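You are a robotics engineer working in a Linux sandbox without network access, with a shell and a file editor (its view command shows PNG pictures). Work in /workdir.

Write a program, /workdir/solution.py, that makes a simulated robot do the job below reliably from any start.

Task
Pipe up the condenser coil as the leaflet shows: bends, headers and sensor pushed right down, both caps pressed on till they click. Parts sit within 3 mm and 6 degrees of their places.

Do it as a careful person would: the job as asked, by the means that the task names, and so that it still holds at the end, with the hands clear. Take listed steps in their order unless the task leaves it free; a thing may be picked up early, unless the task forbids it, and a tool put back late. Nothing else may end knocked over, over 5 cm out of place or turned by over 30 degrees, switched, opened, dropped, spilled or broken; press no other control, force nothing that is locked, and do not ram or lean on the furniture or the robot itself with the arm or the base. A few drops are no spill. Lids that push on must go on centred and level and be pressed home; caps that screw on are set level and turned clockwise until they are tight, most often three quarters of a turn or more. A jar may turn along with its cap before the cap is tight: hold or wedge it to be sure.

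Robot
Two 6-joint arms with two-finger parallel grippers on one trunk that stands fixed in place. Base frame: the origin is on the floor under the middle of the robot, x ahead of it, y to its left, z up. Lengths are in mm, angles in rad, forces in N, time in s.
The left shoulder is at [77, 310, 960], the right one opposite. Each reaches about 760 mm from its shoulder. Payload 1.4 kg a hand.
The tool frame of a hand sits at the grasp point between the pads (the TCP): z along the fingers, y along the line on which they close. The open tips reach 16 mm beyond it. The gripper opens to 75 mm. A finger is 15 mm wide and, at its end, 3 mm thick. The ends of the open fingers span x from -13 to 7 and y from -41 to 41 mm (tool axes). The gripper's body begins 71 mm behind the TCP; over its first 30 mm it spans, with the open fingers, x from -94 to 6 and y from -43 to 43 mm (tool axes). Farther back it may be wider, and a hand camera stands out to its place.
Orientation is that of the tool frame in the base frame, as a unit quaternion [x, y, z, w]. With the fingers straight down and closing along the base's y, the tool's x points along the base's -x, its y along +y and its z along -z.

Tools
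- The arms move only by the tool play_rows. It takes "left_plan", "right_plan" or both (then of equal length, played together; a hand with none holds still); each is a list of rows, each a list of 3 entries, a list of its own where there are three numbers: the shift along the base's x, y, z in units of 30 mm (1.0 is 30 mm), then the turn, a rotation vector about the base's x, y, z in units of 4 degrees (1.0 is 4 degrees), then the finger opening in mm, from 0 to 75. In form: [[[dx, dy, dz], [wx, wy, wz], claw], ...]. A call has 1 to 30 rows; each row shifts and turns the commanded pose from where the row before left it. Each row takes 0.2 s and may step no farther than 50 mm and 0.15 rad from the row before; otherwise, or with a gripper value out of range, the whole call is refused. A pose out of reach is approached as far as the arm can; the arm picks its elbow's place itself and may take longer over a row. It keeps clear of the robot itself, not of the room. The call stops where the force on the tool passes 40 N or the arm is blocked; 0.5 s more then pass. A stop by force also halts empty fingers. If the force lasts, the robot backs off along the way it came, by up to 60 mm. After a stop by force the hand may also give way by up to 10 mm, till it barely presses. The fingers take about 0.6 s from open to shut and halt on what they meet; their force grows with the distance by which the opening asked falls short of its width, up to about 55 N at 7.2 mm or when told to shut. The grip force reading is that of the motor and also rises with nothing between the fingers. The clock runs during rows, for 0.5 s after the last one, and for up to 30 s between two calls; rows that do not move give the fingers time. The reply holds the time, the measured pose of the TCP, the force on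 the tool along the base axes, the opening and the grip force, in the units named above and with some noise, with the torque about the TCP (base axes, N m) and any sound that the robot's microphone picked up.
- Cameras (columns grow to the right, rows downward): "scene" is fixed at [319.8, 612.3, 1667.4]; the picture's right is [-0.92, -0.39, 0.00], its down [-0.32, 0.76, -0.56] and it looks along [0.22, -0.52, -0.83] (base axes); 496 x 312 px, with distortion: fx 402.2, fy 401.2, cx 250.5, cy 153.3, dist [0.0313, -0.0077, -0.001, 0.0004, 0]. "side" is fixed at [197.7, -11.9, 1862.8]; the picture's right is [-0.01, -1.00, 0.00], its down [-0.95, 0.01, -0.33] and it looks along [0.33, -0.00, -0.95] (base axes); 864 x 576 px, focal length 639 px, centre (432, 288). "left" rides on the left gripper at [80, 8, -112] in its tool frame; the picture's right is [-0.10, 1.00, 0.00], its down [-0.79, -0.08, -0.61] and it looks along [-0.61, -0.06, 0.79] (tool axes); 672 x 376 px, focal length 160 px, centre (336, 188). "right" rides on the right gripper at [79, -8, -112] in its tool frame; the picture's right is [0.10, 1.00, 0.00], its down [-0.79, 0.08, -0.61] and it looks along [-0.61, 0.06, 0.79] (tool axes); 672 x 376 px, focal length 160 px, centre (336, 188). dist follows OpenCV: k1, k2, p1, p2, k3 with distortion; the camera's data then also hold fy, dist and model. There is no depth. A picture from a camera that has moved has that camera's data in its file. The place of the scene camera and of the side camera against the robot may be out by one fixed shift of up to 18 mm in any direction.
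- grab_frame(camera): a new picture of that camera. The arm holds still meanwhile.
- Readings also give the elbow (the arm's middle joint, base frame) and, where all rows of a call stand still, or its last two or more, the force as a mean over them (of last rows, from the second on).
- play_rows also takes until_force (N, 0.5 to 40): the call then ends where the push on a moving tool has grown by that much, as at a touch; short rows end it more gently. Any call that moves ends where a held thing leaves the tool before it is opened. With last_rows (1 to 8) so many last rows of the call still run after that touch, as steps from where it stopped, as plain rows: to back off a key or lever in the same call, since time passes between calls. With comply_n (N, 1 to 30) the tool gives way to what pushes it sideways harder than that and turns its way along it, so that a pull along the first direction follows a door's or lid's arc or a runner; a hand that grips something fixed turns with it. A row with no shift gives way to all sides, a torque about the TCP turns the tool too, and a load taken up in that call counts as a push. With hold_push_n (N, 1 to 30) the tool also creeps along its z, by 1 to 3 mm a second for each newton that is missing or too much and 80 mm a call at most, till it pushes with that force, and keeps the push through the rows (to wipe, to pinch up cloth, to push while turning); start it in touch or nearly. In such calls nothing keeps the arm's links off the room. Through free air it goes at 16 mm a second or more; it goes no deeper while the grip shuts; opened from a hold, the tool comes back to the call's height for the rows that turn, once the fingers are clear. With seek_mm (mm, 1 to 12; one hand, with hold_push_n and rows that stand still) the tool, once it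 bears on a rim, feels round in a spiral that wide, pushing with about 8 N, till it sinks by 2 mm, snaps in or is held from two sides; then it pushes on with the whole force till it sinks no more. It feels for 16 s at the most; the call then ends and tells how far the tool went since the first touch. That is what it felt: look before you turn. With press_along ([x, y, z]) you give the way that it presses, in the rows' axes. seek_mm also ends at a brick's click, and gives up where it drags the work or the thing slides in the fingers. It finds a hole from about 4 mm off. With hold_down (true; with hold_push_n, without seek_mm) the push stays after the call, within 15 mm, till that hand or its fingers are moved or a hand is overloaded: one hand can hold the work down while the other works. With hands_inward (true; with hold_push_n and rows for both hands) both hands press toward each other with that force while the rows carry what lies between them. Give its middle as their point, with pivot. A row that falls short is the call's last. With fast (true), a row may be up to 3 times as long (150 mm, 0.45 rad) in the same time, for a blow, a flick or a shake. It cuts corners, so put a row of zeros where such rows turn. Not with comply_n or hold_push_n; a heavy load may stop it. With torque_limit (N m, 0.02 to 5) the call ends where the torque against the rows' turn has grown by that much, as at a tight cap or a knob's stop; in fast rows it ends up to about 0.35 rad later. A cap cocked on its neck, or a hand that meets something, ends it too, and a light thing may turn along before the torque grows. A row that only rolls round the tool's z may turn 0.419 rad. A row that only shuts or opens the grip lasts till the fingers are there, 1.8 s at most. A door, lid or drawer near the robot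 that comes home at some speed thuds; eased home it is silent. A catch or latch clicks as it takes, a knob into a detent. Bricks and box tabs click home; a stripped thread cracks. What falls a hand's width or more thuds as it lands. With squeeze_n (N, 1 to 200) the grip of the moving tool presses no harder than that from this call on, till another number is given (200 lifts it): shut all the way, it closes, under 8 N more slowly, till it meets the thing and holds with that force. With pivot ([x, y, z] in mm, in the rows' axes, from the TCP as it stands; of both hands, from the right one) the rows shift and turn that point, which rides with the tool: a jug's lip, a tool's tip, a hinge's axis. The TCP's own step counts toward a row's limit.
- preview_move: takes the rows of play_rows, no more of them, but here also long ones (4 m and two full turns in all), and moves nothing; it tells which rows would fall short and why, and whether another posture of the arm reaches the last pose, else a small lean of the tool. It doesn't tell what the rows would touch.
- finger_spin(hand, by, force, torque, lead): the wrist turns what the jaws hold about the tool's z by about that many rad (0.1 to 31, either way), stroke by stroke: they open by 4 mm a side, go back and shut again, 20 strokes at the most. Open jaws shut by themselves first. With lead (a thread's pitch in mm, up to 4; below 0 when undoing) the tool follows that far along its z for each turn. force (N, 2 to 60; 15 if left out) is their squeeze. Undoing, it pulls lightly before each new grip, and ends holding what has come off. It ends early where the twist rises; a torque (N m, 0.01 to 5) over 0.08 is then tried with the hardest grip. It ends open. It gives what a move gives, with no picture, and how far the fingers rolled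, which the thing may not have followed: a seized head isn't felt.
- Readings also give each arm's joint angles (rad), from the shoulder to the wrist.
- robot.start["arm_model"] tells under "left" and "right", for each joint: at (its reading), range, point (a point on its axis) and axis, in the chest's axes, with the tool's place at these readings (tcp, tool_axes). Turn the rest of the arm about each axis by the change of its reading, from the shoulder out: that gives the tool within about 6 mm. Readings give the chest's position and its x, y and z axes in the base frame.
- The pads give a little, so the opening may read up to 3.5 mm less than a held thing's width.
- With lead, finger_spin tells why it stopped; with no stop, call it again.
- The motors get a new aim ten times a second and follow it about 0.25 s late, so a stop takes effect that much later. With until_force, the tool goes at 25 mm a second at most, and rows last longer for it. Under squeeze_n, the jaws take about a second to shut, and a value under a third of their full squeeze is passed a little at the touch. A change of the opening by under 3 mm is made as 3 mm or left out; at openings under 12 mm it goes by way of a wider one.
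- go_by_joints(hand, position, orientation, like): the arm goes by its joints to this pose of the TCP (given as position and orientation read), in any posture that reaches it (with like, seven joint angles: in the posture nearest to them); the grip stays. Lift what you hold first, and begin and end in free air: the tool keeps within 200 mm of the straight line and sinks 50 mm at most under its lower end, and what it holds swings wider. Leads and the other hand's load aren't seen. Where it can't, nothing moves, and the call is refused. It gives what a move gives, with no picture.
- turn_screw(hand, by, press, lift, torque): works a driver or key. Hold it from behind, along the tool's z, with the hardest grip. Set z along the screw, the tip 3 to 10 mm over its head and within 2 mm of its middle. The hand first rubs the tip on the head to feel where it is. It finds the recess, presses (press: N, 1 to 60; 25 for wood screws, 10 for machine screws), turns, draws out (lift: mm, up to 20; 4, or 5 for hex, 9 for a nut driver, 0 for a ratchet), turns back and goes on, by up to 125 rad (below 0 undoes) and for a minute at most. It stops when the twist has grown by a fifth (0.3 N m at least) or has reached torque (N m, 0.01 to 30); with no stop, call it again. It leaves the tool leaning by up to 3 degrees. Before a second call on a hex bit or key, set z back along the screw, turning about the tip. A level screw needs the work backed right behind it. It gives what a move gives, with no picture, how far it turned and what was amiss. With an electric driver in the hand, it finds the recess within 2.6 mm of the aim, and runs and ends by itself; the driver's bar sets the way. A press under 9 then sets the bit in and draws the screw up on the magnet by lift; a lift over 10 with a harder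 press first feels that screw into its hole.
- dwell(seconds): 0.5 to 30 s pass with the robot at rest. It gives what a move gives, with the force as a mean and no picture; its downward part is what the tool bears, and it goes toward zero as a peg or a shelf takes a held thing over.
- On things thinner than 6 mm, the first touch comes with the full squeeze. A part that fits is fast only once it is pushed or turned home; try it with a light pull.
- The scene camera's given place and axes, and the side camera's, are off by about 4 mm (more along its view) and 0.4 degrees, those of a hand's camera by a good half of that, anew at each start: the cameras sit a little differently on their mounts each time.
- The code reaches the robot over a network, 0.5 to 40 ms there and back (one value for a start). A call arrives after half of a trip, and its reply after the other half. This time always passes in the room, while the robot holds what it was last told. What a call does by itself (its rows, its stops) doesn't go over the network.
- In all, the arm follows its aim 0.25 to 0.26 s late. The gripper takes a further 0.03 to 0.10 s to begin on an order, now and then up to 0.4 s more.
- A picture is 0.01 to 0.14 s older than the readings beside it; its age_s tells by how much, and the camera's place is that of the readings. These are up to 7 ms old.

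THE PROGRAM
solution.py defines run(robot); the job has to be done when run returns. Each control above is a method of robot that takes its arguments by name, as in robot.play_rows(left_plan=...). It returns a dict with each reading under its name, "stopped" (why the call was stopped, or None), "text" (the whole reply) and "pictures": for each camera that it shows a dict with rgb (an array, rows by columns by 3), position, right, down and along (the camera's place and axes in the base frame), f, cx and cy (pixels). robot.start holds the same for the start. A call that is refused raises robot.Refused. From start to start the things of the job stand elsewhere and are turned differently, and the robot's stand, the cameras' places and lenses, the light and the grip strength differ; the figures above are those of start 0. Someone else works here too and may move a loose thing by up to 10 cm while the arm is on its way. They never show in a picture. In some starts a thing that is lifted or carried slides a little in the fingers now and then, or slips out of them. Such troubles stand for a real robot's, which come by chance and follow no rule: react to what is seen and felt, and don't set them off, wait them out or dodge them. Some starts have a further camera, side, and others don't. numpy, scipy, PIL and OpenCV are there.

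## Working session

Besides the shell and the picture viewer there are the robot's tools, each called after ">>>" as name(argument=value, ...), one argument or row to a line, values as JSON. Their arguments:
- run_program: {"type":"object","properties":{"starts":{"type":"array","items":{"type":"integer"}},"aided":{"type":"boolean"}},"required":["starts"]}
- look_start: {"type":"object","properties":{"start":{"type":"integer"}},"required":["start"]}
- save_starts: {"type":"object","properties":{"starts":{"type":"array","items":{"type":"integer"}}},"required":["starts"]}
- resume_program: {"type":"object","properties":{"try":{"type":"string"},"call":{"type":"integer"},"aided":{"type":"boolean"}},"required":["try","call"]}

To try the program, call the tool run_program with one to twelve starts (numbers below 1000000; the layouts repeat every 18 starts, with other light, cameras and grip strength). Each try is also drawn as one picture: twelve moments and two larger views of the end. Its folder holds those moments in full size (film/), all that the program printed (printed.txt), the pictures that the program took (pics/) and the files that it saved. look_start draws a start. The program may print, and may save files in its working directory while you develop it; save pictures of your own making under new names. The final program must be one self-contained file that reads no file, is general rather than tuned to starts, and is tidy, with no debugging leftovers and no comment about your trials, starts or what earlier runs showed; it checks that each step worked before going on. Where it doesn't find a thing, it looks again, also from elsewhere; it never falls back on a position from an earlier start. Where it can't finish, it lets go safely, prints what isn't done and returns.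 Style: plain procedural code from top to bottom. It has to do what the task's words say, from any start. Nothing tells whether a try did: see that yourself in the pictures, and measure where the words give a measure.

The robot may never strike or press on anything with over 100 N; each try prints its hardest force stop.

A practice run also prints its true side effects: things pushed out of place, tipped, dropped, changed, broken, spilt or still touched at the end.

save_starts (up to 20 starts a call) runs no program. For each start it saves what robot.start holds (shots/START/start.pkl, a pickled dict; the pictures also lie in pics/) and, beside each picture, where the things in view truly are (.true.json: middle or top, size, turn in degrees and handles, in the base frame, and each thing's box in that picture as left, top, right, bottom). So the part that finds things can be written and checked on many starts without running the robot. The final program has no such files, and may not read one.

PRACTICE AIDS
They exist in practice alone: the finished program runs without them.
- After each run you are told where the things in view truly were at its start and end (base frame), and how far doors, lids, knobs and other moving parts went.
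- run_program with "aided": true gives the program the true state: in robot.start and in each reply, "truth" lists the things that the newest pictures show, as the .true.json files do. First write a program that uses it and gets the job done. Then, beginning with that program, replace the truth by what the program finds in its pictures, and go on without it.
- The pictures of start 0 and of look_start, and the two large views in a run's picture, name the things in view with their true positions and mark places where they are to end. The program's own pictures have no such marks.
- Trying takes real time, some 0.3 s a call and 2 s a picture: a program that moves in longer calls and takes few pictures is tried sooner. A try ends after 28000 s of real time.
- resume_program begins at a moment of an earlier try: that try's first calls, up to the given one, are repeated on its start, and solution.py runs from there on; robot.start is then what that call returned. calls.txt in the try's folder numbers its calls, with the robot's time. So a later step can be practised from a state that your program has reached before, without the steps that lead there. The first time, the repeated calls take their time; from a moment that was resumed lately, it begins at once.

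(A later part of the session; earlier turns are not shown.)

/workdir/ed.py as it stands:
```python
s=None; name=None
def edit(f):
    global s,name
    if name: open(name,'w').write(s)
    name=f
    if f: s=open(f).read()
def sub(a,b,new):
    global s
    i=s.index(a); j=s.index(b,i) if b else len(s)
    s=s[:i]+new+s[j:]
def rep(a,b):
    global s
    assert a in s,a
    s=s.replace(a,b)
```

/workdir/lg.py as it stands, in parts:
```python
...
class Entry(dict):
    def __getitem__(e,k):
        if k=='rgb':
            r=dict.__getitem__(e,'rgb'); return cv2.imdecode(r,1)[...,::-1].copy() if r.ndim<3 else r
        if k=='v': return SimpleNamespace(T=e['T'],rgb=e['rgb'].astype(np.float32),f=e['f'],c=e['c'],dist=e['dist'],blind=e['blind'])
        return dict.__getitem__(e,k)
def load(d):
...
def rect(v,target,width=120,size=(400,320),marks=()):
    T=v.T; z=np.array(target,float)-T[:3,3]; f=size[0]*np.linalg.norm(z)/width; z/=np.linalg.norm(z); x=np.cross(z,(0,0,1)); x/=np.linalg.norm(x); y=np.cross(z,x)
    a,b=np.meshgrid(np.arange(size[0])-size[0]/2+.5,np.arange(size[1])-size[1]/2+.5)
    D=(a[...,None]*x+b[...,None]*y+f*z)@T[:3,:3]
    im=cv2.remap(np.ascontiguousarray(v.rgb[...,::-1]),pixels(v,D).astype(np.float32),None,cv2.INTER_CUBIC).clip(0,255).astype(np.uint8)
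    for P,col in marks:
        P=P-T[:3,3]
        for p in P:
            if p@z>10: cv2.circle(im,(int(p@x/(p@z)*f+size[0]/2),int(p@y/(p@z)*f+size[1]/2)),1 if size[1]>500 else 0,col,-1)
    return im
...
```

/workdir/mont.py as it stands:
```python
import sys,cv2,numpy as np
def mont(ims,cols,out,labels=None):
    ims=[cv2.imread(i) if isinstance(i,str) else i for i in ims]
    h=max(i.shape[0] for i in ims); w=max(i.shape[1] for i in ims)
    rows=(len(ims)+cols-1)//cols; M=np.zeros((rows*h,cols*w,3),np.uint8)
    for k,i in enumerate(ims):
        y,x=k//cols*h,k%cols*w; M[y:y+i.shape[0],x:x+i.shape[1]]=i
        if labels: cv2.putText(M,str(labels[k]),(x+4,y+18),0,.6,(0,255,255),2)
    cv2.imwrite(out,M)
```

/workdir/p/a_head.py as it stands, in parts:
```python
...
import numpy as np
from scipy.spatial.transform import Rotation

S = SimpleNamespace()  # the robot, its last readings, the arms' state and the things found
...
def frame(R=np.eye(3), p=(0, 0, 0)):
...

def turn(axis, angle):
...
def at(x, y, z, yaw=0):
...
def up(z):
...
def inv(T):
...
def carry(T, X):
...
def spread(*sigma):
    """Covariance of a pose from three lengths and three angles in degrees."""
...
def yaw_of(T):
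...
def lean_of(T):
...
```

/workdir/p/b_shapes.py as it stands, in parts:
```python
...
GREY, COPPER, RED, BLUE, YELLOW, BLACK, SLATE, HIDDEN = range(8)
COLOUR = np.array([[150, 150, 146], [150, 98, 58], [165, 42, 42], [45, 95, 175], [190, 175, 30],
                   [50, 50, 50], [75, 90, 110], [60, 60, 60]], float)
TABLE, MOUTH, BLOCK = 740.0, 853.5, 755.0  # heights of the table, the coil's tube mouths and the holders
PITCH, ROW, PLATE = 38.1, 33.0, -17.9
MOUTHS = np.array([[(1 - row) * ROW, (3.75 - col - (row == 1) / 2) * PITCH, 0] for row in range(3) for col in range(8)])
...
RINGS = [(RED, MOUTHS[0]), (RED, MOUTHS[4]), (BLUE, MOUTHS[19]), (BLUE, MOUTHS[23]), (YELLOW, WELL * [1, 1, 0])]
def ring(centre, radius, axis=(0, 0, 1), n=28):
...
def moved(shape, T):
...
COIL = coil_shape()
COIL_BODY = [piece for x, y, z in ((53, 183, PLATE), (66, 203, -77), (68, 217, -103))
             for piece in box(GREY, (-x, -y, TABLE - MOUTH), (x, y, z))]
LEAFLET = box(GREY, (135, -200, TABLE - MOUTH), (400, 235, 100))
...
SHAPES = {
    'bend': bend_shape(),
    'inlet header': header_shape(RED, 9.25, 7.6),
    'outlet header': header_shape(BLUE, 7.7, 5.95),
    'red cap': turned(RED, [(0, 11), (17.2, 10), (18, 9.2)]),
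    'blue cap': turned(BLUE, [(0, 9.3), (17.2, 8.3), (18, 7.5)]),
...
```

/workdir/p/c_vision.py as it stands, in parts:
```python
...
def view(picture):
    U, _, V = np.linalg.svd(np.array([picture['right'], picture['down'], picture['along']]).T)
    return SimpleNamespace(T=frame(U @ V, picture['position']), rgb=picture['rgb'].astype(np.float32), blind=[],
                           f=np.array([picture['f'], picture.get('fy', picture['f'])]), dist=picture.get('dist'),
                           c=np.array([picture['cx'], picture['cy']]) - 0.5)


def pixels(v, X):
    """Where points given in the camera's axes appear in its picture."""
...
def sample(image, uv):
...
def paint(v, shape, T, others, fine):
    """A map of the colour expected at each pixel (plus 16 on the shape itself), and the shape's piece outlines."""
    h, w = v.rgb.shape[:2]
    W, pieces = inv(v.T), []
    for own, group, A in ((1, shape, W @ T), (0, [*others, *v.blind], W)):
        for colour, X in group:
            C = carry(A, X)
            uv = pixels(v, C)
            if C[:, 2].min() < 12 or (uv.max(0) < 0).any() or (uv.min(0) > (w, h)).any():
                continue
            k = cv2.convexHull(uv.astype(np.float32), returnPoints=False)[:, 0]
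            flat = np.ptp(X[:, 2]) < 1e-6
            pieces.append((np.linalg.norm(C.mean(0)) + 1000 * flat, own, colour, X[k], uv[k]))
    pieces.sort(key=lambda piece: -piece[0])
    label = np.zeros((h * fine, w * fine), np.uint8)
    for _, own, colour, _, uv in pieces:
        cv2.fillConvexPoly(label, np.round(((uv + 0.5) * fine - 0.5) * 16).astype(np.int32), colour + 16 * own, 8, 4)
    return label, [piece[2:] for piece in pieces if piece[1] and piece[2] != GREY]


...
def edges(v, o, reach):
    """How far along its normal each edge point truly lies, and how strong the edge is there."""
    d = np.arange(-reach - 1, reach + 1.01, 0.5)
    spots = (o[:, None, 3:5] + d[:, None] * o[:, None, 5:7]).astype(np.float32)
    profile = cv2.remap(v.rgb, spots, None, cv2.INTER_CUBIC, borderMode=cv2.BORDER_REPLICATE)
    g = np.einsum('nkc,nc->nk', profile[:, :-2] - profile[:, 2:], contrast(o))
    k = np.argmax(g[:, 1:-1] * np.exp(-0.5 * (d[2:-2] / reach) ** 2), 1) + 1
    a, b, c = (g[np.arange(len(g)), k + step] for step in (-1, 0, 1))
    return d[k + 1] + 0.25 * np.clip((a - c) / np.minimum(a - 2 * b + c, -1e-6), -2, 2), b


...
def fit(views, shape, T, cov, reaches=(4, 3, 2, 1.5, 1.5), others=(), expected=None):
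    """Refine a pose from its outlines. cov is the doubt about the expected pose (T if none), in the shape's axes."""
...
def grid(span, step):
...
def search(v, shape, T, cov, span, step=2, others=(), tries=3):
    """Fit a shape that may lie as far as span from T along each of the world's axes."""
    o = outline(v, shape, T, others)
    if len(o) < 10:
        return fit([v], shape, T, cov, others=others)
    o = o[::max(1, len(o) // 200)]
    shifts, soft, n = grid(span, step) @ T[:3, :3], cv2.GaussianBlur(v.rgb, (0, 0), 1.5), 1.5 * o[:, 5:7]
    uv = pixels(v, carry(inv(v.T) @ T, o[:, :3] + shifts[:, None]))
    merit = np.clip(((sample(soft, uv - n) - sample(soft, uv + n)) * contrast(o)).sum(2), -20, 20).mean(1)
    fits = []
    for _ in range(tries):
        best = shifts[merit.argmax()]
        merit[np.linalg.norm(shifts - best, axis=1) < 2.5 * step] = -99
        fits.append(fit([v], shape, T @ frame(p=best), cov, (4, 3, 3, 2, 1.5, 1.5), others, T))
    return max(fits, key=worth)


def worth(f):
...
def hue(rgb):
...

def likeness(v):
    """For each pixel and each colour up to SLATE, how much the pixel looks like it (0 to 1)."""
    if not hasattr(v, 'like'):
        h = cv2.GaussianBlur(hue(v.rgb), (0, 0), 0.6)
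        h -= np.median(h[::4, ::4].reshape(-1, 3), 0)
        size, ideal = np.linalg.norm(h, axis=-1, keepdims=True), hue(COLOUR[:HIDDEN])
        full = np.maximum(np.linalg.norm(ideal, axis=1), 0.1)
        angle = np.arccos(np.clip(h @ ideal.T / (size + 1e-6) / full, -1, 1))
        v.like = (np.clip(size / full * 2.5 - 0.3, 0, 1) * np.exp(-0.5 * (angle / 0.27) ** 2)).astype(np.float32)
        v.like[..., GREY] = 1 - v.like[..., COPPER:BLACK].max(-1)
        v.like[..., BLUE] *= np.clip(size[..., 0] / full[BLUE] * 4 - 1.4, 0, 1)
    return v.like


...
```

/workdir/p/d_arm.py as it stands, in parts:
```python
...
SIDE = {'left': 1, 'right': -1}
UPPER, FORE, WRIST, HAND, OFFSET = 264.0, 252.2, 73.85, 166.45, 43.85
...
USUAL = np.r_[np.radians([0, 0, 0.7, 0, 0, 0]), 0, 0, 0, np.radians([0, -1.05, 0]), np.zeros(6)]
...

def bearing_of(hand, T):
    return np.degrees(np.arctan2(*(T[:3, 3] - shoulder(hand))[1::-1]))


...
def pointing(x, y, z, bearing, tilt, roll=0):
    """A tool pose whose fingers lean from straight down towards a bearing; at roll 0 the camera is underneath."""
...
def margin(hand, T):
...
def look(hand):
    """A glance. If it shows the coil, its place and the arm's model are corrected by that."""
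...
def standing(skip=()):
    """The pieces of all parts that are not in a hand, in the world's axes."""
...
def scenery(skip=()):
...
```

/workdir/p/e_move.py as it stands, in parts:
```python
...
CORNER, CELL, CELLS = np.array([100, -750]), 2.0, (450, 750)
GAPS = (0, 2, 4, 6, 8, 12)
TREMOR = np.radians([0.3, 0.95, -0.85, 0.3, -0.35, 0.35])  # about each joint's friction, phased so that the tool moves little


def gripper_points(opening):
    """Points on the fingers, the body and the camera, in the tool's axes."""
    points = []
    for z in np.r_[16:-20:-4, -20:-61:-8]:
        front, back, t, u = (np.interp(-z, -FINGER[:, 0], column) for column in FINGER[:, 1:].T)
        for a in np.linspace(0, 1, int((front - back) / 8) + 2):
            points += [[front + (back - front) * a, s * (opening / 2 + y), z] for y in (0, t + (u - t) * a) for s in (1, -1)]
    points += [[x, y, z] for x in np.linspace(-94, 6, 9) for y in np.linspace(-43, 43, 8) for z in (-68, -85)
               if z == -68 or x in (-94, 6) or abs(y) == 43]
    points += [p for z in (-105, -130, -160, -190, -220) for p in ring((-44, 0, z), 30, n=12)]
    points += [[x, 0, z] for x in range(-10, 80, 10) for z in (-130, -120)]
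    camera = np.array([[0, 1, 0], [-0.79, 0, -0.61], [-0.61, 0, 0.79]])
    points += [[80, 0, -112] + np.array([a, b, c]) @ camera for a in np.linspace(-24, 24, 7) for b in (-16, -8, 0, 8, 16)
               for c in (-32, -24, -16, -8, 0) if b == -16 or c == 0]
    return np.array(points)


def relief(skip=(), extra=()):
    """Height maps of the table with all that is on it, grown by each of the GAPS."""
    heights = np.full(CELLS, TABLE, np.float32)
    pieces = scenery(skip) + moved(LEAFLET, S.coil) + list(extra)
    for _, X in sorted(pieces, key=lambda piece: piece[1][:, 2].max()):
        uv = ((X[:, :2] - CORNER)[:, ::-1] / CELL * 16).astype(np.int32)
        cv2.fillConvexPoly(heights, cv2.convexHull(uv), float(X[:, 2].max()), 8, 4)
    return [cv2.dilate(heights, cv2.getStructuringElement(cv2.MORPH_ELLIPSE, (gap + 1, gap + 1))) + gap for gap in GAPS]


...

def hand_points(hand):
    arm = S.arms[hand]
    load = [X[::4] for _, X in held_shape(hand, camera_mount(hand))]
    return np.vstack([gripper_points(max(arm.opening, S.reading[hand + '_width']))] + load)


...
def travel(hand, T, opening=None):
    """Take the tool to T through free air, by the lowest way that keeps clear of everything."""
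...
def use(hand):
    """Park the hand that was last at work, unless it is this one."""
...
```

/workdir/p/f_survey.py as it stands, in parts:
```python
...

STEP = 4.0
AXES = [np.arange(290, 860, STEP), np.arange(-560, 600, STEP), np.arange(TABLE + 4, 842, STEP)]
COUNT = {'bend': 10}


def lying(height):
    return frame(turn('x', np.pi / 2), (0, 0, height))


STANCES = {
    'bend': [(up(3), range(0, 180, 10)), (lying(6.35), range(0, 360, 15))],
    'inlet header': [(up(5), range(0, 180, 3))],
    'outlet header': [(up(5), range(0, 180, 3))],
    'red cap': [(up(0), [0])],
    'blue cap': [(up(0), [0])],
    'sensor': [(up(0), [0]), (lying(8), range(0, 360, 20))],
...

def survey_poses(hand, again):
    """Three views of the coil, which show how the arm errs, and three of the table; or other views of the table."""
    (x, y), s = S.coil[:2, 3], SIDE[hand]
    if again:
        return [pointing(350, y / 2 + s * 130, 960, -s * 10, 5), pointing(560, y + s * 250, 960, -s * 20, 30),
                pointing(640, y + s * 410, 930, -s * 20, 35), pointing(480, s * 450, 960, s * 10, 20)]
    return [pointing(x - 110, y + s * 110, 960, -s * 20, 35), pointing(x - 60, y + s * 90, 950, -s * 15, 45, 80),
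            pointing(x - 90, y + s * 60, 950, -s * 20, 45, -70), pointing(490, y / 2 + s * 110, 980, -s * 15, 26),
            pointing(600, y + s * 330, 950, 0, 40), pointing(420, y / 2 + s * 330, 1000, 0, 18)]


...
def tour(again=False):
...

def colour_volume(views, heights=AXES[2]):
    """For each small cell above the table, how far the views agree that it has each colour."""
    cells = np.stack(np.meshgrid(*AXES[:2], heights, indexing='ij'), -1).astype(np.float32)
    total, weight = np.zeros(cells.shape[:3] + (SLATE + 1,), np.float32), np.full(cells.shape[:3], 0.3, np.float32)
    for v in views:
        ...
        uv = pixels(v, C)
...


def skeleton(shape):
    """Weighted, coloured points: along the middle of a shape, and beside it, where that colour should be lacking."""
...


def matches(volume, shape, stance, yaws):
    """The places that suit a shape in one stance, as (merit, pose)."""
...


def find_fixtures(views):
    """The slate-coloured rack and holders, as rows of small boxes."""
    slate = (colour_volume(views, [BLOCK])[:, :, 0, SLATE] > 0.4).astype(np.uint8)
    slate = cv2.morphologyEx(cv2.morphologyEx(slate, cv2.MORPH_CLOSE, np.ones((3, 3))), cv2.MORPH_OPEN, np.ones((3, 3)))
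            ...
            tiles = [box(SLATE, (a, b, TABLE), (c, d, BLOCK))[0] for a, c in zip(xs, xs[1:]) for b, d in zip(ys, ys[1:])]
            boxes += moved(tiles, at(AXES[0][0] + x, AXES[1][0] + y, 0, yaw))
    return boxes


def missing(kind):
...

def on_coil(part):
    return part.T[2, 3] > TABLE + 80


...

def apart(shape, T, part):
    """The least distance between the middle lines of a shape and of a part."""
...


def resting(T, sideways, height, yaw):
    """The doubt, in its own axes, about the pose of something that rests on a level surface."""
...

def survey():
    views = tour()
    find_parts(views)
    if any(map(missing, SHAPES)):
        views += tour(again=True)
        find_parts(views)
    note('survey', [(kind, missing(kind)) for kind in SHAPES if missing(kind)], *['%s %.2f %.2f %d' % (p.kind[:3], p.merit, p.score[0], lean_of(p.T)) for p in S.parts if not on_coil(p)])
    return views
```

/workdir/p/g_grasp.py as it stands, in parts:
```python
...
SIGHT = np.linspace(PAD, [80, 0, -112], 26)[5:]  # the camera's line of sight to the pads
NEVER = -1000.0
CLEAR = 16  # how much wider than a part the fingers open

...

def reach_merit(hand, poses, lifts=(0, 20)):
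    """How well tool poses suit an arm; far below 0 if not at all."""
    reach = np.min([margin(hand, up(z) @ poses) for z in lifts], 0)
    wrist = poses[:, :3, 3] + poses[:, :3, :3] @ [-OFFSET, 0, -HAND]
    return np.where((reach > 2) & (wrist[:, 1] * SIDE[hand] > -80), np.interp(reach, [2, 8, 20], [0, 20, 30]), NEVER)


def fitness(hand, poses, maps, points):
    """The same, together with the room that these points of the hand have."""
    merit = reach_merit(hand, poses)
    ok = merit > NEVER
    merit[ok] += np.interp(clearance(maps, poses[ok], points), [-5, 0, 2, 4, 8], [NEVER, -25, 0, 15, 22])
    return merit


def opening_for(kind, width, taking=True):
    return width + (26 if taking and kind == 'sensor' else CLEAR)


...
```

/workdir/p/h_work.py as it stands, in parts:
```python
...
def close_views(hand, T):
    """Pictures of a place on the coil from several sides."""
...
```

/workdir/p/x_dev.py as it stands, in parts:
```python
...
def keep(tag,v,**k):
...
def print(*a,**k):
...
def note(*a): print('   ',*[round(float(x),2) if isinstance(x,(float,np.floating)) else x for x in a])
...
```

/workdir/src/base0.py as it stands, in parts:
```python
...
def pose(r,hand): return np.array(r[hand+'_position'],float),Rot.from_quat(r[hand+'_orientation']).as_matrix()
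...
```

```bash
cd /workdir; cp -r p p_old7; cat > e1.py <<'E'
from ed import *
import ed
edit('p/a_head.py')
rep("from scipy.spatial.transform import Rotation\n","from scipy import ndimage\nfrom scipy.spatial.transform import Rotation\n")
edit('p/c_vision.py')
rep("rgb=picture['rgb'].astype(np.float32), blind=[],","rgb=np.array(picture['rgb']), blind=[],")
rep("""    W, pieces = inv(v.T), []
""","""    W, pieces, floor = inv(v.T), [], min(v.T[2, 3], *(carry(T, X)[:, 2].min() for _, X in shape))
""")
rep("""            flat = np.ptp(X[:, 2]) < 1e-6
            pieces.append((np.linalg.norm(C.mean(0)) + 1000 * flat, own, colour, X[k], uv[k]))
""","""            beneath = np.ptp(X[:, 2]) < 1e-6 or not own and X[:, 2].max() < floor
            pieces.append((np.linalg.norm(C.mean(0)) + 1000 * beneath, own, colour, X[k], uv[k]))
""")
rep("profile = cv2.remap(v.rgb, spots,","profile = cv2.remap(v.rgb.astype(np.float32), spots,")
rep("cv2.GaussianBlur(v.rgb, (0, 0), 1.5)","cv2.GaussianBlur(v.rgb.astype(np.float32), (0, 0), 1.5)")
sub("def likeness(v):",None,'''def likeness(v, colour):
    """For each pixel, how much it looks like that colour (0 to 1)."""
    if not hasattr(v, 'like'):
        h = cv2.GaussianBlur(hue(v.rgb.astype(np.float32)), (0, 0), 0.6)
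        h -= np.median(h[::4, ::4].reshape(-1, 3), 0)
        size, v.like = np.linalg.norm(h, axis=-1), {}
        for c in (COPPER, RED, BLUE, YELLOW, SLATE):
            ideal = hue(COLOUR[c]).astype(np.float32)
            full = np.linalg.norm(ideal)
            angle = np.arccos(np.clip(h @ ideal / (size + 1e-6) / full, -1, 1))
            vivid = np.clip(size / full * 2.5 - 0.3, 0, 1) * (np.clip(size / full * 4 - 1.4, 0, 1) if c == BLUE else 1)
            v.like[c] = (255 * vivid * np.exp(-0.5 * (angle / 0.27) ** 2)).astype(np.uint8)
        v.like[GREY] = 255 - np.max([v.like[c] for c in (COPPER, RED, BLUE, YELLOW)], 0)
    return v.like[colour] / np.float32(255)


def spot_coil(v, centre, span, yaws):
    """A rough pose of the coil, from where its mouths and its five coloured rings match the picture."""
    marks = [(COPPER, m + [0, 0, -5]) for m in MOUTHS] + [(GREY, m + [0, PITCH / 2, -12]) for m in MOUTHS]
    marks += [(colour, p) for colour, c in RINGS for p in ring(c + [0, 0, PLATE], 10.5, n=10)]
    colours, points = np.array([m[0] for m in marks]), np.array([m[1] for m in marks])
    images, found = {c: likeness(v, c) for c in set(colours)}, []
    for yaw in yaws:
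        for places in np.array_split(centre + grid(span, 3), 12):
            uv = pixels(v, carry(inv(v.T), places[:, None] + carry(at(0, 0, 0, yaw), points)))
            merit = sum(sample(image, uv[:, colours == c]).sum(1) for c, image in images.items())
            found.append((merit.max(), at(*places[merit.argmax()], yaw)))
    return max(found, key=lambda f: f[0])[1]


''')
edit('p/e_move.py')
sub("def relief(","def hand_points(",'''def relief(skip=(), taking=()):
    """Height maps of the table with all that is on it, grown by each of the GAPS.

    The sensor falls over at a touch, so it is grown three times as much unless it is to be taken.
    """
    frail = [part for part in S.parts if part.kind == 'sensor' and part.T is not None and not part.seated
             and not any(part is other for other in [*skip, *taking])]
    firm = height_map(scenery(skip) + moved(LEAFLET, S.coil))
    wary = height_map([piece for part in frail for piece in moved(part.shape, part.T)])
    return [np.maximum(grown(firm, gap), grown(wary, 3 * gap) - 2 * gap) for gap in GAPS]


def height_map(pieces):
    """The rack and the holders are drawn a little low, as the fingertips may brush them."""
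    heights = np.full(CELLS, TABLE, np.float32)
    for top, X in sorted(((X[:, 2].max() - 2 * (colour == SLATE), X) for colour, X in pieces), key=lambda piece: piece[0]):
        uv = ((X[:, :2] - CORNER)[:, ::-1] / CELL * 16).astype(np.int32)
        cv2.fillConvexPoly(heights, cv2.convexHull(uv), float(top), 8, 4)
    return heights


def grown(heights, gap):
    return cv2.dilate(heights, cv2.getStructuringElement(cv2.MORPH_ELLIPSE, (gap + 1, gap + 1))) + gap


def least_gap(maps, W):
    """For each row of points, the widest of the GAPS that they keep, or -5 if they touch."""
    i, j = np.moveaxis(np.clip(np.round((W[..., :2] - CORNER) / CELL).astype(int), 0, np.array(CELLS) - 1), -1, 0)
    gaps = np.full(len(W), -5.0)
    for gap, heights in zip(GAPS, maps):
        gaps[(W[..., 2] > heights[i, j]).all(1)] = gap
    return gaps


def clearance(maps, poses, points):
    """The same for points that ride with each of these poses."""
    return np.concatenate([least_gap(maps, points @ some[:, :3, :3].transpose(0, 2, 1) + some[:, None, :3, 3])
                           for some in np.array_split(poses, len(poses) // 300 + 1)])


def in_sight(maps, poses, spot):
    """For each tool pose, how free the camera's view is of a spot given in the tool's axes (0 to 1)."""
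    lines = [np.linspace(np.add(spot, (0, y, 0)), LENS + (0, y, 0), 26)[5:] for y in (-9, 0, 9)]
    return np.mean([np.interp(clearance(maps, poses, line), [-5, 0, 4], [0, 0.7, 1]) for line in lines], 0)


''')
rep("GAPS = (0, 2, 4, 6, 8, 12)\n","GAPS = (0, 2, 4, 6, 8, 12)\nLENS = np.array([80.0, 0, -112])\n")
rep("points += [[80, 0, -112] + np.array","points += [LENS + np.array")
rep("def bearing_of","def bearing_of") if 'def bearing_of' in ed.s else None
edit(None)
E
python3 e1.py; sed -i "s/rgb=e\['rgb'\].astype(np.float32),f=/rgb=e['rgb'],f=/; s/cv2.remap(np.ascontiguousarray(v.rgb\[...,::-1\])/cv2.remap(np.ascontiguousarray(v.rgb[...,::-1],np.float32)/" lg.py; grep -n "rgb" lg.py | cut -c1-150; python3 - <<'E'
import json,glob
print(json.dumps(json.load(open(glob.glob('/workdir/shots/0/**/*side.true.json',recursive=True)[0])))[:1500])
E
```

```text
7:        if k=='rgb':
8:            r=dict.__getitem__(e,'rgb'); return cv2.imdecode(r,1)[...,::-1].copy() if r.ndim<3 else r
9:        if k=='v': return SimpleNamespace(T=e['T'],rgb=e['rgb'],f=e['f'],c=e['c'],dist=e['dist'],blind=e['blind'])
17:    im=cv2.remap(np.ascontiguousarray(v.rgb[...,::-1],np.float32),pixels(v,D).astype(np.float32),None,cv2.INTER_CUBIC).clip(0,255).astype(np.uint8)
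{"time_s": 0.0, "things": [{"name": "copper coil bend", "centre": [491.0, 237.0, 761.0], "size": [51.0, 13.0, 43.0], "yaw": -173.0, "tilt": 0, "foot_top_z": [740.0, 783.0], "box": [278, 324, 290, 354]}, {"name": "copper coil bend", "centre": [496.0, 159.0, 766.0], "size": [51.0, 13.0, 43.0], "yaw": -7.0, "tilt": 0, "foot_top_z": [745.0, 788.0], "box": [321, 320, 334, 349]}, {"name": "copper coil bend", "centre": [491.0, 118.0, 766.0], "size": [51.0, 13.0, 43.0], "yaw": -7.0, "tilt": 0, "foot_top_z": [745.0, 788.0], "box": [345, 322, 357, 352]}, {"name": "copper coil bend", "centre": [486.0, 76.0, 766.0], "size": [51.0, 13.0, 43.0], "yaw": -7.0, "tilt": 0, "foot_top_z": [745.0, 788.0], "box": [368, 325, 380, 355]}, {"name": "copper coil bend", "centre": [481.0, 34.0, 766.0], "size": [51.0, 13.0, 43.0], "yaw": -7.0, "tilt": 0, "foot_top_z": [745.0, 788.0], "box": [392, 328, 403, 357]}, {"name": "copper coil bend", "centre": [475.0, -7.0, 766.0], "size": [51.0, 13.0, 43.0], "yaw": -7.0, "tilt": 0, "foot_top_z": [745.0, 788.0], "box": [416, 330, 426, 360]}, {"name": "copper coil bend", "centre": [470.0, -49.0, 766.0], "size": [51.0, 13.0, 43.0], "yaw": -7.0, "tilt": 0, "foot_top_z": [745.0, 788.0], "box": [440, 333, 449, 363]}, {"name": "copper coil bend", "centre": [465.0, -91.0, 766.0], "size": [51.0, 13.0, 43.0], "yaw": -7.0, "tilt": 0, "foot_top_z": [745.0, 788.0], "box": [463, 336, 473, 366]}, {"name": "copper coil bend", "centre": [460.0, -132.0, 766.0], "size": [51.0, 13.0
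```

```bash
cd /workdir; cat > e2.py <<'E'
from ed import *
edit('p/e_move.py')
rep("firm = height_map(scenery(skip) + moved(LEAFLET, S.coil))","firm = height_map(scenery(skip) + moved(LEAFLET, S.coil), TABLE)")
rep("for piece in moved(part.shape, part.T)])\n    return [np.maximum(grown(firm, gap), grown(wary, 3 * gap) - 2 * gap)","for piece in moved(part.shape, part.T)], 0)\n    return [np.maximum(grown(firm, gap), grown(wary, 3 * gap))")
rep("def height_map(pieces):","def height_map(pieces, floor):")
rep("np.full(CELLS, TABLE, np.float32)","np.full(CELLS, floor, np.float32)")
rep('''def hand_points(hand):''','''def reach_merit(hand, poses, lifts=(0, 20)):
    """How well tool poses suit an arm; far below 0 if not at all."""
    reach = np.min([margin(hand, up(z) @ poses) for z in lifts], 0)
    wrist = poses[:, :3, 3] + poses[:, :3, :3] @ [-OFFSET, 0, -HAND]
    return np.where((reach > 2) & (wrist[:, 1] * SIDE[hand] > -80), np.interp(reach, [2, 8, 20], [0, 20, 30]), NEVER)


def fitness(hand, poses, maps, points):
    """The same, together with the room that these points of the hand have."""
    merit = reach_merit(hand, poses)
    ok = merit > NEVER
    merit[ok] += np.interp(clearance(maps, poses[ok], points), [-5, 0, 2, 4, 8], [NEVER, -25, 0, 15, 22])
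    return merit


def hand_points(hand):''')
rep("LENS = np","NEVER = -1000.0\nLENS = np")
edit('p/g_grasp.py')
sub("def reach_merit","def opening_for","")
rep("NEVER = -1000.0\n","")
edit('p/f_survey.py')
sub("STEP = 4.0","def survey_poses",'''STEP = 4.0
NEAR, FAR = np.array([290, -560, TABLE + 4]), np.array([860, 600, 944])  # the corners of the space that is searched
COUNT = {'bend': 10}
TURNS = {'bend': (0, 180), 'inlet header': (0, 180), 'outlet header': (0, 180)}  # the other parts are round
UPRIGHT = {  # how high a part's foot may be, how it may be turned, and how much of its outline has to fit
    'bend': (3, range(0, 180, 10), 0.55),
    'inlet header': (5, range(0, 180, 3), 0.5),
    'outlet header': (5, range(0, 180, 3), 0.5),
    'red cap': (0, [0], 0.7),
    'blue cap': (0, [0], 0.7),
    'sensor': (0, [0], 0.6),
}


''')
sub("def colour_volume","def skeleton",'''def close_views(hand, place, more=()):
    """Pictures of a place from three sides, as near and as unhindered as can be. more are further pieces to keep clear of."""
    views, maps, points = [], relief(), gripper_points(75)
    safe = [np.maximum(heights, grown(height_map(more, 0), gap)) for heights, gap in zip(maps, GAPS)]
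    use(hand)
    for side in (-50, 0, 50):
        options = []
        for spot in ((60, 0, 10), (45, 0, 40), (35, 0, 75), (35, 0, 120)):
            poses = np.array([pointing(*place, bearing_of(hand, frame(p=place)) + side + b, tilt) @ frame(p=np.negative(spot))
                              for b in (-16, 0, 16) for tilt in (5, 20, 35, 50)])
            options += zip(fitness(hand, up(-12) @ poses, safe, points) + 50 * in_sight(maps, poses, spot) - spot[2] / 5, poses)
        merit, T = max(options, key=lambda option: option[0])
        if merit > NEVER / 2:
            travel(hand, T, 75)
            views.append(look(hand))
            keep('close', views[-1])
    return views


def colour_volume(views, colours, low, high, step=STEP):
    """For each small cell of a box, how far the views agree that it has each colour, where no known thing is in the way."""
    x, y = np.meshgrid(np.arange(low[0], high[0], step), np.arange(low[1], high[1], step), indexing='ij')
    heights = np.arange(low[2], high[2], step)
    total = {c: np.zeros((len(heights),) + x.shape, np.float32) for c in colours}
    weight = np.full((len(heights),) + x.shape, 0.3, np.float32)
    for v in views:
        images, free = {c: likeness(v, c) for c in colours}, []
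        for coil in (COIL + COIL_BODY, COIL):
            free.append((paint(v, moved(coil, S.coil) + standing(), np.eye(4), [], 1)[0] == 0).astype(np.float32))
            free[-1][[0, -1]] = free[-1][:, [0, -1]] = 0
        free = [cv2.erode(mask, np.ones((5, 5))) for mask in free]
        for k, z in enumerate(heights):
            C = carry(inv(v.T), np.dstack([x, y, np.full(x.shape, z)]))
            uv = pixels(v, C)
            trust = sample(free[int(z > MOUTH + PLATE)], uv) * (C[..., 2] > 20) / (1 + (C[..., 2] / v.f[0] / 2.5) ** 4)
            weight[k] += trust
            for c in colours:
                total[c][k] += trust * sample(images[c], uv)
    x, y = x - S.coil[0, 3], y - S.coil[1, 3]
    weight[:, (x > 115) & (y > -200) & (y < 250) | (x > 190) & (abs(y) < 300)] = np.inf  # the leaflet has these colours too
    return SimpleNamespace(low=np.array(low), step=step, share={c: np.moveaxis(total[c] / weight, 0, 2) for c in colours})


''')
sub("def matches","def find_fixtures",'''def colours_of(kinds):
    return sorted({int(colour) for kind in kinds for colour in skeleton(SHAPES[kind])[:, 1]})


def upright_matches(volume, kind):
    """The places that suit a part standing on the table or in a holder, as (merit, pose)."""
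    (foot, yaws, _), marks, pad = UPRIGHT[kind], skeleton(SHAPES[kind]), 32
    padded = {c: np.pad(np.moveaxis(volume.share[c], 2, 0), ((0, 0), (pad, pad), (pad, pad))) for c in colours_of([kind])}
    nz, nx, ny = np.subtract(padded[marks[0, 1]].shape, (0, 2 * pad, 2 * pad))
    merits = np.zeros((len(yaws), nx, ny), np.float32)
    for merit, yaw in zip(merits, yaws):
        cells = np.round(carry(at(0, 0, TABLE + foot - NEAR[2], yaw), marks[:, 2:]) / STEP).astype(int)
        for (weight, colour), (i, j, k) in zip(marks[:, :2], cells):
            merit += weight * padded[colour][np.clip(k, 0, nz - 1), pad + i:pad + i + nx, pad + j:pad + j + ny]
    best, which = merits.max(0), merits.argmax(0)
    peaks = np.argwhere((best == cv2.dilate(best, np.ones((9, 9)))) & (best > 0.36))
    return [(best[i, j], at(NEAR[0] + i * STEP, NEAR[1] + j * STEP, TABLE + foot, yaws[which[i, j]])) for i, j in peaks]


def tumbled_matches(volume, kind):
    """The same for a part that lies any way round, best first: random poses through likely cells, bred by selection."""
    marks, colour, count = skeleton(SHAPES[kind]), colours_of([kind])[-1], 1200
    seeds = marks[(marks[:, 0] > 0) & (marks[:, 1] == colour), 2:]
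    soft = ndimage.uniform_filter(volume.share[colour], 3)
    peaks = np.argwhere((soft == ndimage.maximum_filter(soft, 7)) & (soft > 0.25))
    found = []
    for peak in sorted(peaks, key=lambda cell: -soft[tuple(cell)])[:10]:
        R = Rotation.from_quat(S.random.normal(size=(count, 4))).as_matrix()
        p = volume.low + peak * volume.step - np.einsum('nij,nj->ni', R, S.random.choice(seeds, count) - middle_of(kind))
        for size in (1, 1, 0.7, 0.5, 0.3, 0.2, 0.1, 0):
            cells = ((marks[:, 2:] - middle_of(kind)) @ R.transpose(0, 2, 1) + p[:, None] - volume.low) / volume.step
            merit = sum(marks[marks[:, 1] == c, 0] @ ndimage.map_coordinates(volume.share[c], cells[:, marks[:, 1] == c].T, order=1)
                        for c in colours_of([kind]))
            keep_on = np.repeat(np.argsort(-merit)[:40], count // 40)
            R = Rotation.from_rotvec(S.random.normal(0, 0.2 * size, (count, 3))).as_matrix() @ R[keep_on]
            p = S.random.normal(0, 3 * size, (count, 3)) + p[keep_on]
        found.append((merit.max(), frame(R[0], p[0] - R[0] @ middle_of(kind))))
    return sorted(found, key=lambda match: -match[0])


def middle_of(kind):
    return np.mean([X.mean(0) for colour, X in SHAPES[kind] if colour not in (GREY, BLACK)], 0)


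''')
rep("slate = (colour_volume(views, [BLOCK])[:, :, 0, SLATE] > 0.4).astype(np.uint8)","slate = (colour_volume(views, [SLATE], (*NEAR[:2], BLOCK), (*FAR[:2], BLOCK + 1)).share[SLATE][..., 0] > 0.4).astype(np.uint8)")
rep("at(AXES[0][0] + x, AXES[1][0] + y, 0, yaw)","at(NEAR[0] + x, NEAR[1] + y, 0, yaw)")
sub("def on_coil","def apart",'''def new_part(kind, T):
    S.parts.append(SimpleNamespace(kind=kind, shape=SHAPES[kind], T=T, seated=False, done=False))
    return S.parts[-1]


def forget(part):
    S.parts = [other for other in S.parts if other is not part]


def near_hand(place):
    return 'left' if place[1] > 0 else 'right'


def nearest(views, place, count):
    """The views that show a place largest."""
    return sorted(views, key=lambda v: np.linalg.norm(v.T[:3, 3] - place) / v.f[0])[:count]


def find_upright(views):
    """Find the loose parts that stand upright: the large ones first, as they may hide small ones."""
    S.parts = [part for part in S.parts if part.seated]
    for kinds in (('inlet header', 'outlet header'), ('bend', 'red cap', 'blue cap', 'sensor')):
        kinds = list(filter(missing, kinds))
        volume = kinds and colour_volume(views, colours_of(kinds), NEAR, (*FAR[:2], 842))
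        for kind in kinds:
            for merit, T in sorted(upright_matches(volume, kind), key=lambda match: -match[0]):
                if missing(kind) and all(apart(SHAPES[kind], T, part) > 10 for part in S.parts):
                    new_part(kind, T).merit = merit
    S.fixtures = find_fixtures(views)
    for part in [part for part in S.parts if not part.seated]:
        f = fit(nearest(views, part.T[:3, 3], 8), part.shape, part.T, resting(part.T, 3, 2, 5), (2, 1.5, 1.5), scenery([part]))
        part.T, part.score = f.T, f.score
        if f.score < UPRIGHT[part.kind][2]:
            note('doubtful', part.kind, part.merit, f.score, f.T[:3, 3])
            forget(part)


def fit_tumbled(views, kind, place):
    """The best fit of a part that lies any way round near a place, or None."""
    shape, others, reaches = SHAPES[kind], scenery(), (5, 4, 3, 2, 1.5, 1.5)
    span = 25 + max(np.linalg.norm(X - middle_of(kind), axis=1).max() for _, X in shape)
    volume = colour_volume(nearest(views, place, 7), colours_of([kind]), np.maximum(place - span, TABLE * np.eye(3)[2] + NEAR * [1, 1, 0]), place + span, 3)
    starts = [T for merit, T in tumbled_matches(volume, kind)[:3] if merit > 0.25]
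    if kind not in TURNS:
        starts = starts[:1] + [T @ frame(turn('x', np.pi), 2 * middle_of(kind)) for T in starts[:1]]
    views = nearest(views, place, 3)
    best = max((fit(views, shape, T, spread(4, 4, 4, 10, 10, 10), reaches, others) for T in starts), key=worth, default=None)
    if best and lean_of(best.T) < 10:
        T = at(*best.T[:3, 3], yaw_of(best.T))
        best = max((best, 1), (fit(views, shape, T, resting(T, 3, 3, 5), reaches, others), 1.15), key=lambda f: worth(f[0]) * f[1])[0]
    if best:
        for v in views: keep('stray', v, Tp=best.T, kind=kind)
        note('stray', kind, best.score, best.count, best.T[:3, 3], lean_of(best.T))
    return best if best and best.score > 0.45 and best.count > 40 else None


def find_stray(views, kind):
    """Look closely at the places where a missing part may lie, until it is found."""
    seen = []
    for merit, T in tumbled_matches(colour_volume(views, colours_of([kind]), NEAR, FAR), kind):
        place = carry(T, middle_of(kind))
        if missing(kind) and merit > 0.25 and len(seen) < 2 + missing(kind) and all(np.linalg.norm(place - p) > 25 for p in seen):
            note('maybe', kind, merit, place)
            seen.append(place)
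            views += close_views(near_hand(place), place, moved(SHAPES[kind], up(10) @ T))
            f = fit_tumbled(views, kind, place)
            if f and all(apart(SHAPES[kind], f.T, part) > 7 for part in S.parts):
                new_part(kind, f.T)


''')
sub("def survey():",None,'''def survey():
    """Find all loose parts afresh; any that are missing are sought from elsewhere and in any pose."""
    views = tour()
    find_upright(views)
    if any(map(missing, SHAPES)):
        views += tour(again=True)
        find_upright(views)
    note('survey', [(kind, missing(kind)) for kind in SHAPES if missing(kind)], *['%s %.2f %.2f' % (p.kind[:3], p.merit, p.score) for p in S.parts if not p.seated])
    for kind in filter(missing, ('inlet header', 'outlet header', 'bend', 'red cap', 'blue cap', 'sensor')):
        find_stray(views, kind)


''')
edit(None)
E
python3 e2.py; cat t10.py | head -30
```

```text
from t2 import *
def gettruth(s):
    out={}
    for f in glob.glob(f'/workdir/shots/{s%18}/pics/*.true.json'):
        for t in json.load(open(f))['things']: out[(t['name'],tuple(t['centre']))]=t
    return list(out.values())
KEY={'bend':'coil bend','inlet header':'inlet','outlet header':'outlet','red cap':'red','blue cap':'blue','sensor':'yellow'}
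if __name__=='__main__':
  for s in (0,3,6,9,12,13,14,17):
    V=getviews(f'021_start{s}'); vol=colour_volume(V); tr=gettruth(s)
    print('== start',s,S.coil[:3,3])
    for kind,shape in SHAPES.items():
        t=time.time()
        yaws=range(0,180,10) if kind=='bend' else range(0,180,3) if 'header' in kind else [0]
        M=matches(vol,shape,up(743 if kind=='bend' or 'header' in kind else 740),yaws,13 if kind=='bend' else 3)
        T=[a for a in tr if KEY[kind] in a['name']]
        o=[]
        for m,P in M:
            d=[P[:2,3]-a['centre'][:2] for a in T]; d=min(d,key=np.linalg.norm) if d else np.array([999,999])
            o.append('%.2f%s'%(m,'' if np.linalg.norm(d)<30 else '[%d,%d]'%tuple(P[:2,3])))
        print('  ',kind,len(T),'%.1fs'%(time.time()-t),*o)
```

```bash
cd /workdir; cat > t44.py <<'E'
from lg import *
S.arms={'left':SimpleNamespace(model=USUAL.copy())}
for name,t,r,z in (('on top 36',36,180,750),('on top 24',24,180,750),('under 48',48,0,750)):
  print(name, ' '.join('%4d'%b for b in range(-180,180,15)))
  for x,y in ((380,300),(450,300),(520,300),(600,330),(380,100),(450,100),(540,100),(540,0),(450,450)):
    P=np.array([pointing(x,y,z,b,t,r) for b in range(-180,180,15)])
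    print('%4d %4d'%(x,y),' '.join('%4d'%m if m>0 else '   .' for m in margin('left',P)))
E
python3 t44.py
```

```text
on top 36 -180 -165 -150 -135 -120 -105  -90  -75  -60  -45  -30  -15    0   15   30   45   60   75   90  105  120  135  150  165
 380  300    3    4    9   16   25   36   50   39   21    1    .    .    .    .    .    1   21   39   50   36   25   16    9    4
 450  300    .    .    .    .    9   24   41   34   15    .    .    .    .    .    .    .   15   34   41   24    9    .    .    .
 520  300    .    .    .    .    .    .   27   30   11    .    .    .    .    .    .    .   11   30   27    .    .    .    .    .
 600  330    .    .    .    .    .    .    .    3   12    .    .    .    .    .    .    .    4   23    .    .    .    .    .    .
 380  100    .    1   14   29   45   32   13    .    .    .    .    .    .    .   19   37   40   25   11    .    .    .    .    .
 450  100    .    .    .    6   28   34   15    .    .    .    .    .    .    .    9   28   36   15    .    .    .    .    .    .
 540  100    .    .    .    .    .    9   18    .    .    .    .    .    .    .    .   18    8    .    .    .    .    .    .    .
 540    0    .    .    .    .    .    .    4    .    .    .    .    .    .    .   10    .    .    .    .    .    .    .    .    .
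 450  450    .    .    .    .    .    .   10   29   39   21    2    .    .    .    .    .    .    5   24   42   25    6    .    .
on top 24 -180 -165 -150 -135 -120 -105  -90  -75  -60  -45  -30  -15    0   15   30   45   60   75   90  105  120  135  150  165
 380  300   21   22   25   31   37   46   48   33   16    .    .    .    .    .    .    .   16   33   48   46   37   31   25   22
 450  300    .    1    7   15   24   35   44   29   12    .    .    .    .    .    .    .   12   29   44   35   24   15    7    1
 520  300    .    .    .    .    .   18   33   26    9    .    .    .    .    .    .    .    9   26   33   18    .    .    .    .
 600  330    .    .    .    .    .    .    .    6   10    .    .    .    .    .    .    .    3   20    .    .    .    .    .    .
 380  100   12   19   28   38   43   27   10    .    .    .    .    .    .    .   15   32   47   36   26   17   11    6    5    7
 450  100    .    .    6   22   35   30   13    .    .    .    .    .    .    .    7   24   40   27   13    .    .    .    .    .
 540  100    .    .    .    .    .   16   16    .    .    .    .    .    .    .    .   16   16    .    .    .    .    .    .    .
 540    0    .    .    .    .    .    .    4    .    .    .    .    .    .    .    9    .    .    .    .    .    .    .    .    .
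 450  450    .    .    .    .    .   12   24   37   34   18    0    .    .    .    .    .    .    3   21   37   34   22   10    .
under 48 -180 -165 -150 -135 -120 -105  -90  -75  -60  -45  -30  -15    0   15   30   45   60   75   90  105  120  135  150  165
 380  300    .    .    .    .    .    .    4   24   41   48   47   36   32   36   47   48   41   24    4    .    .    .    .    .
 450  300    .    .    .    .    .    .    8   29   42   49   56   47   44   47   56   49   42   29    8    .    .    .    .    .
 520  300    .    .    .    .    .    .   10   32   43   50   61   57   55   57   61   50   43   32   10    .    .    .    .    .
 600  330    .    .    .    .    .    .    .    9   42   49   59   66   66   66   64   53   45   28    .    .    .    .    .    .
 380  100    .    .    .    .   10   31   42   50   52   44   42   46   56   48   42   25    5    .    .    .    .    .    .    .
 450  100    .    .    .    .    6   27   41   48   58   55   51   53   61   52   44   35   14    .    .    .    .    .    .    .
 540  100    .    .    .    .    .   16   41   46   56   67   65   65   68   56   47   41   15    .    .    .    .    .    .    .
 540    0    .    .    .    .    .    0   43   52   60   62   63   62   60   51   32    .    .    .    .    .    .    .    .    .
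 450  450    .    .    .    .    .    .    .    1   21   41   47   56   54   49   49   55   53   45   40   17    .    .    .    .
```

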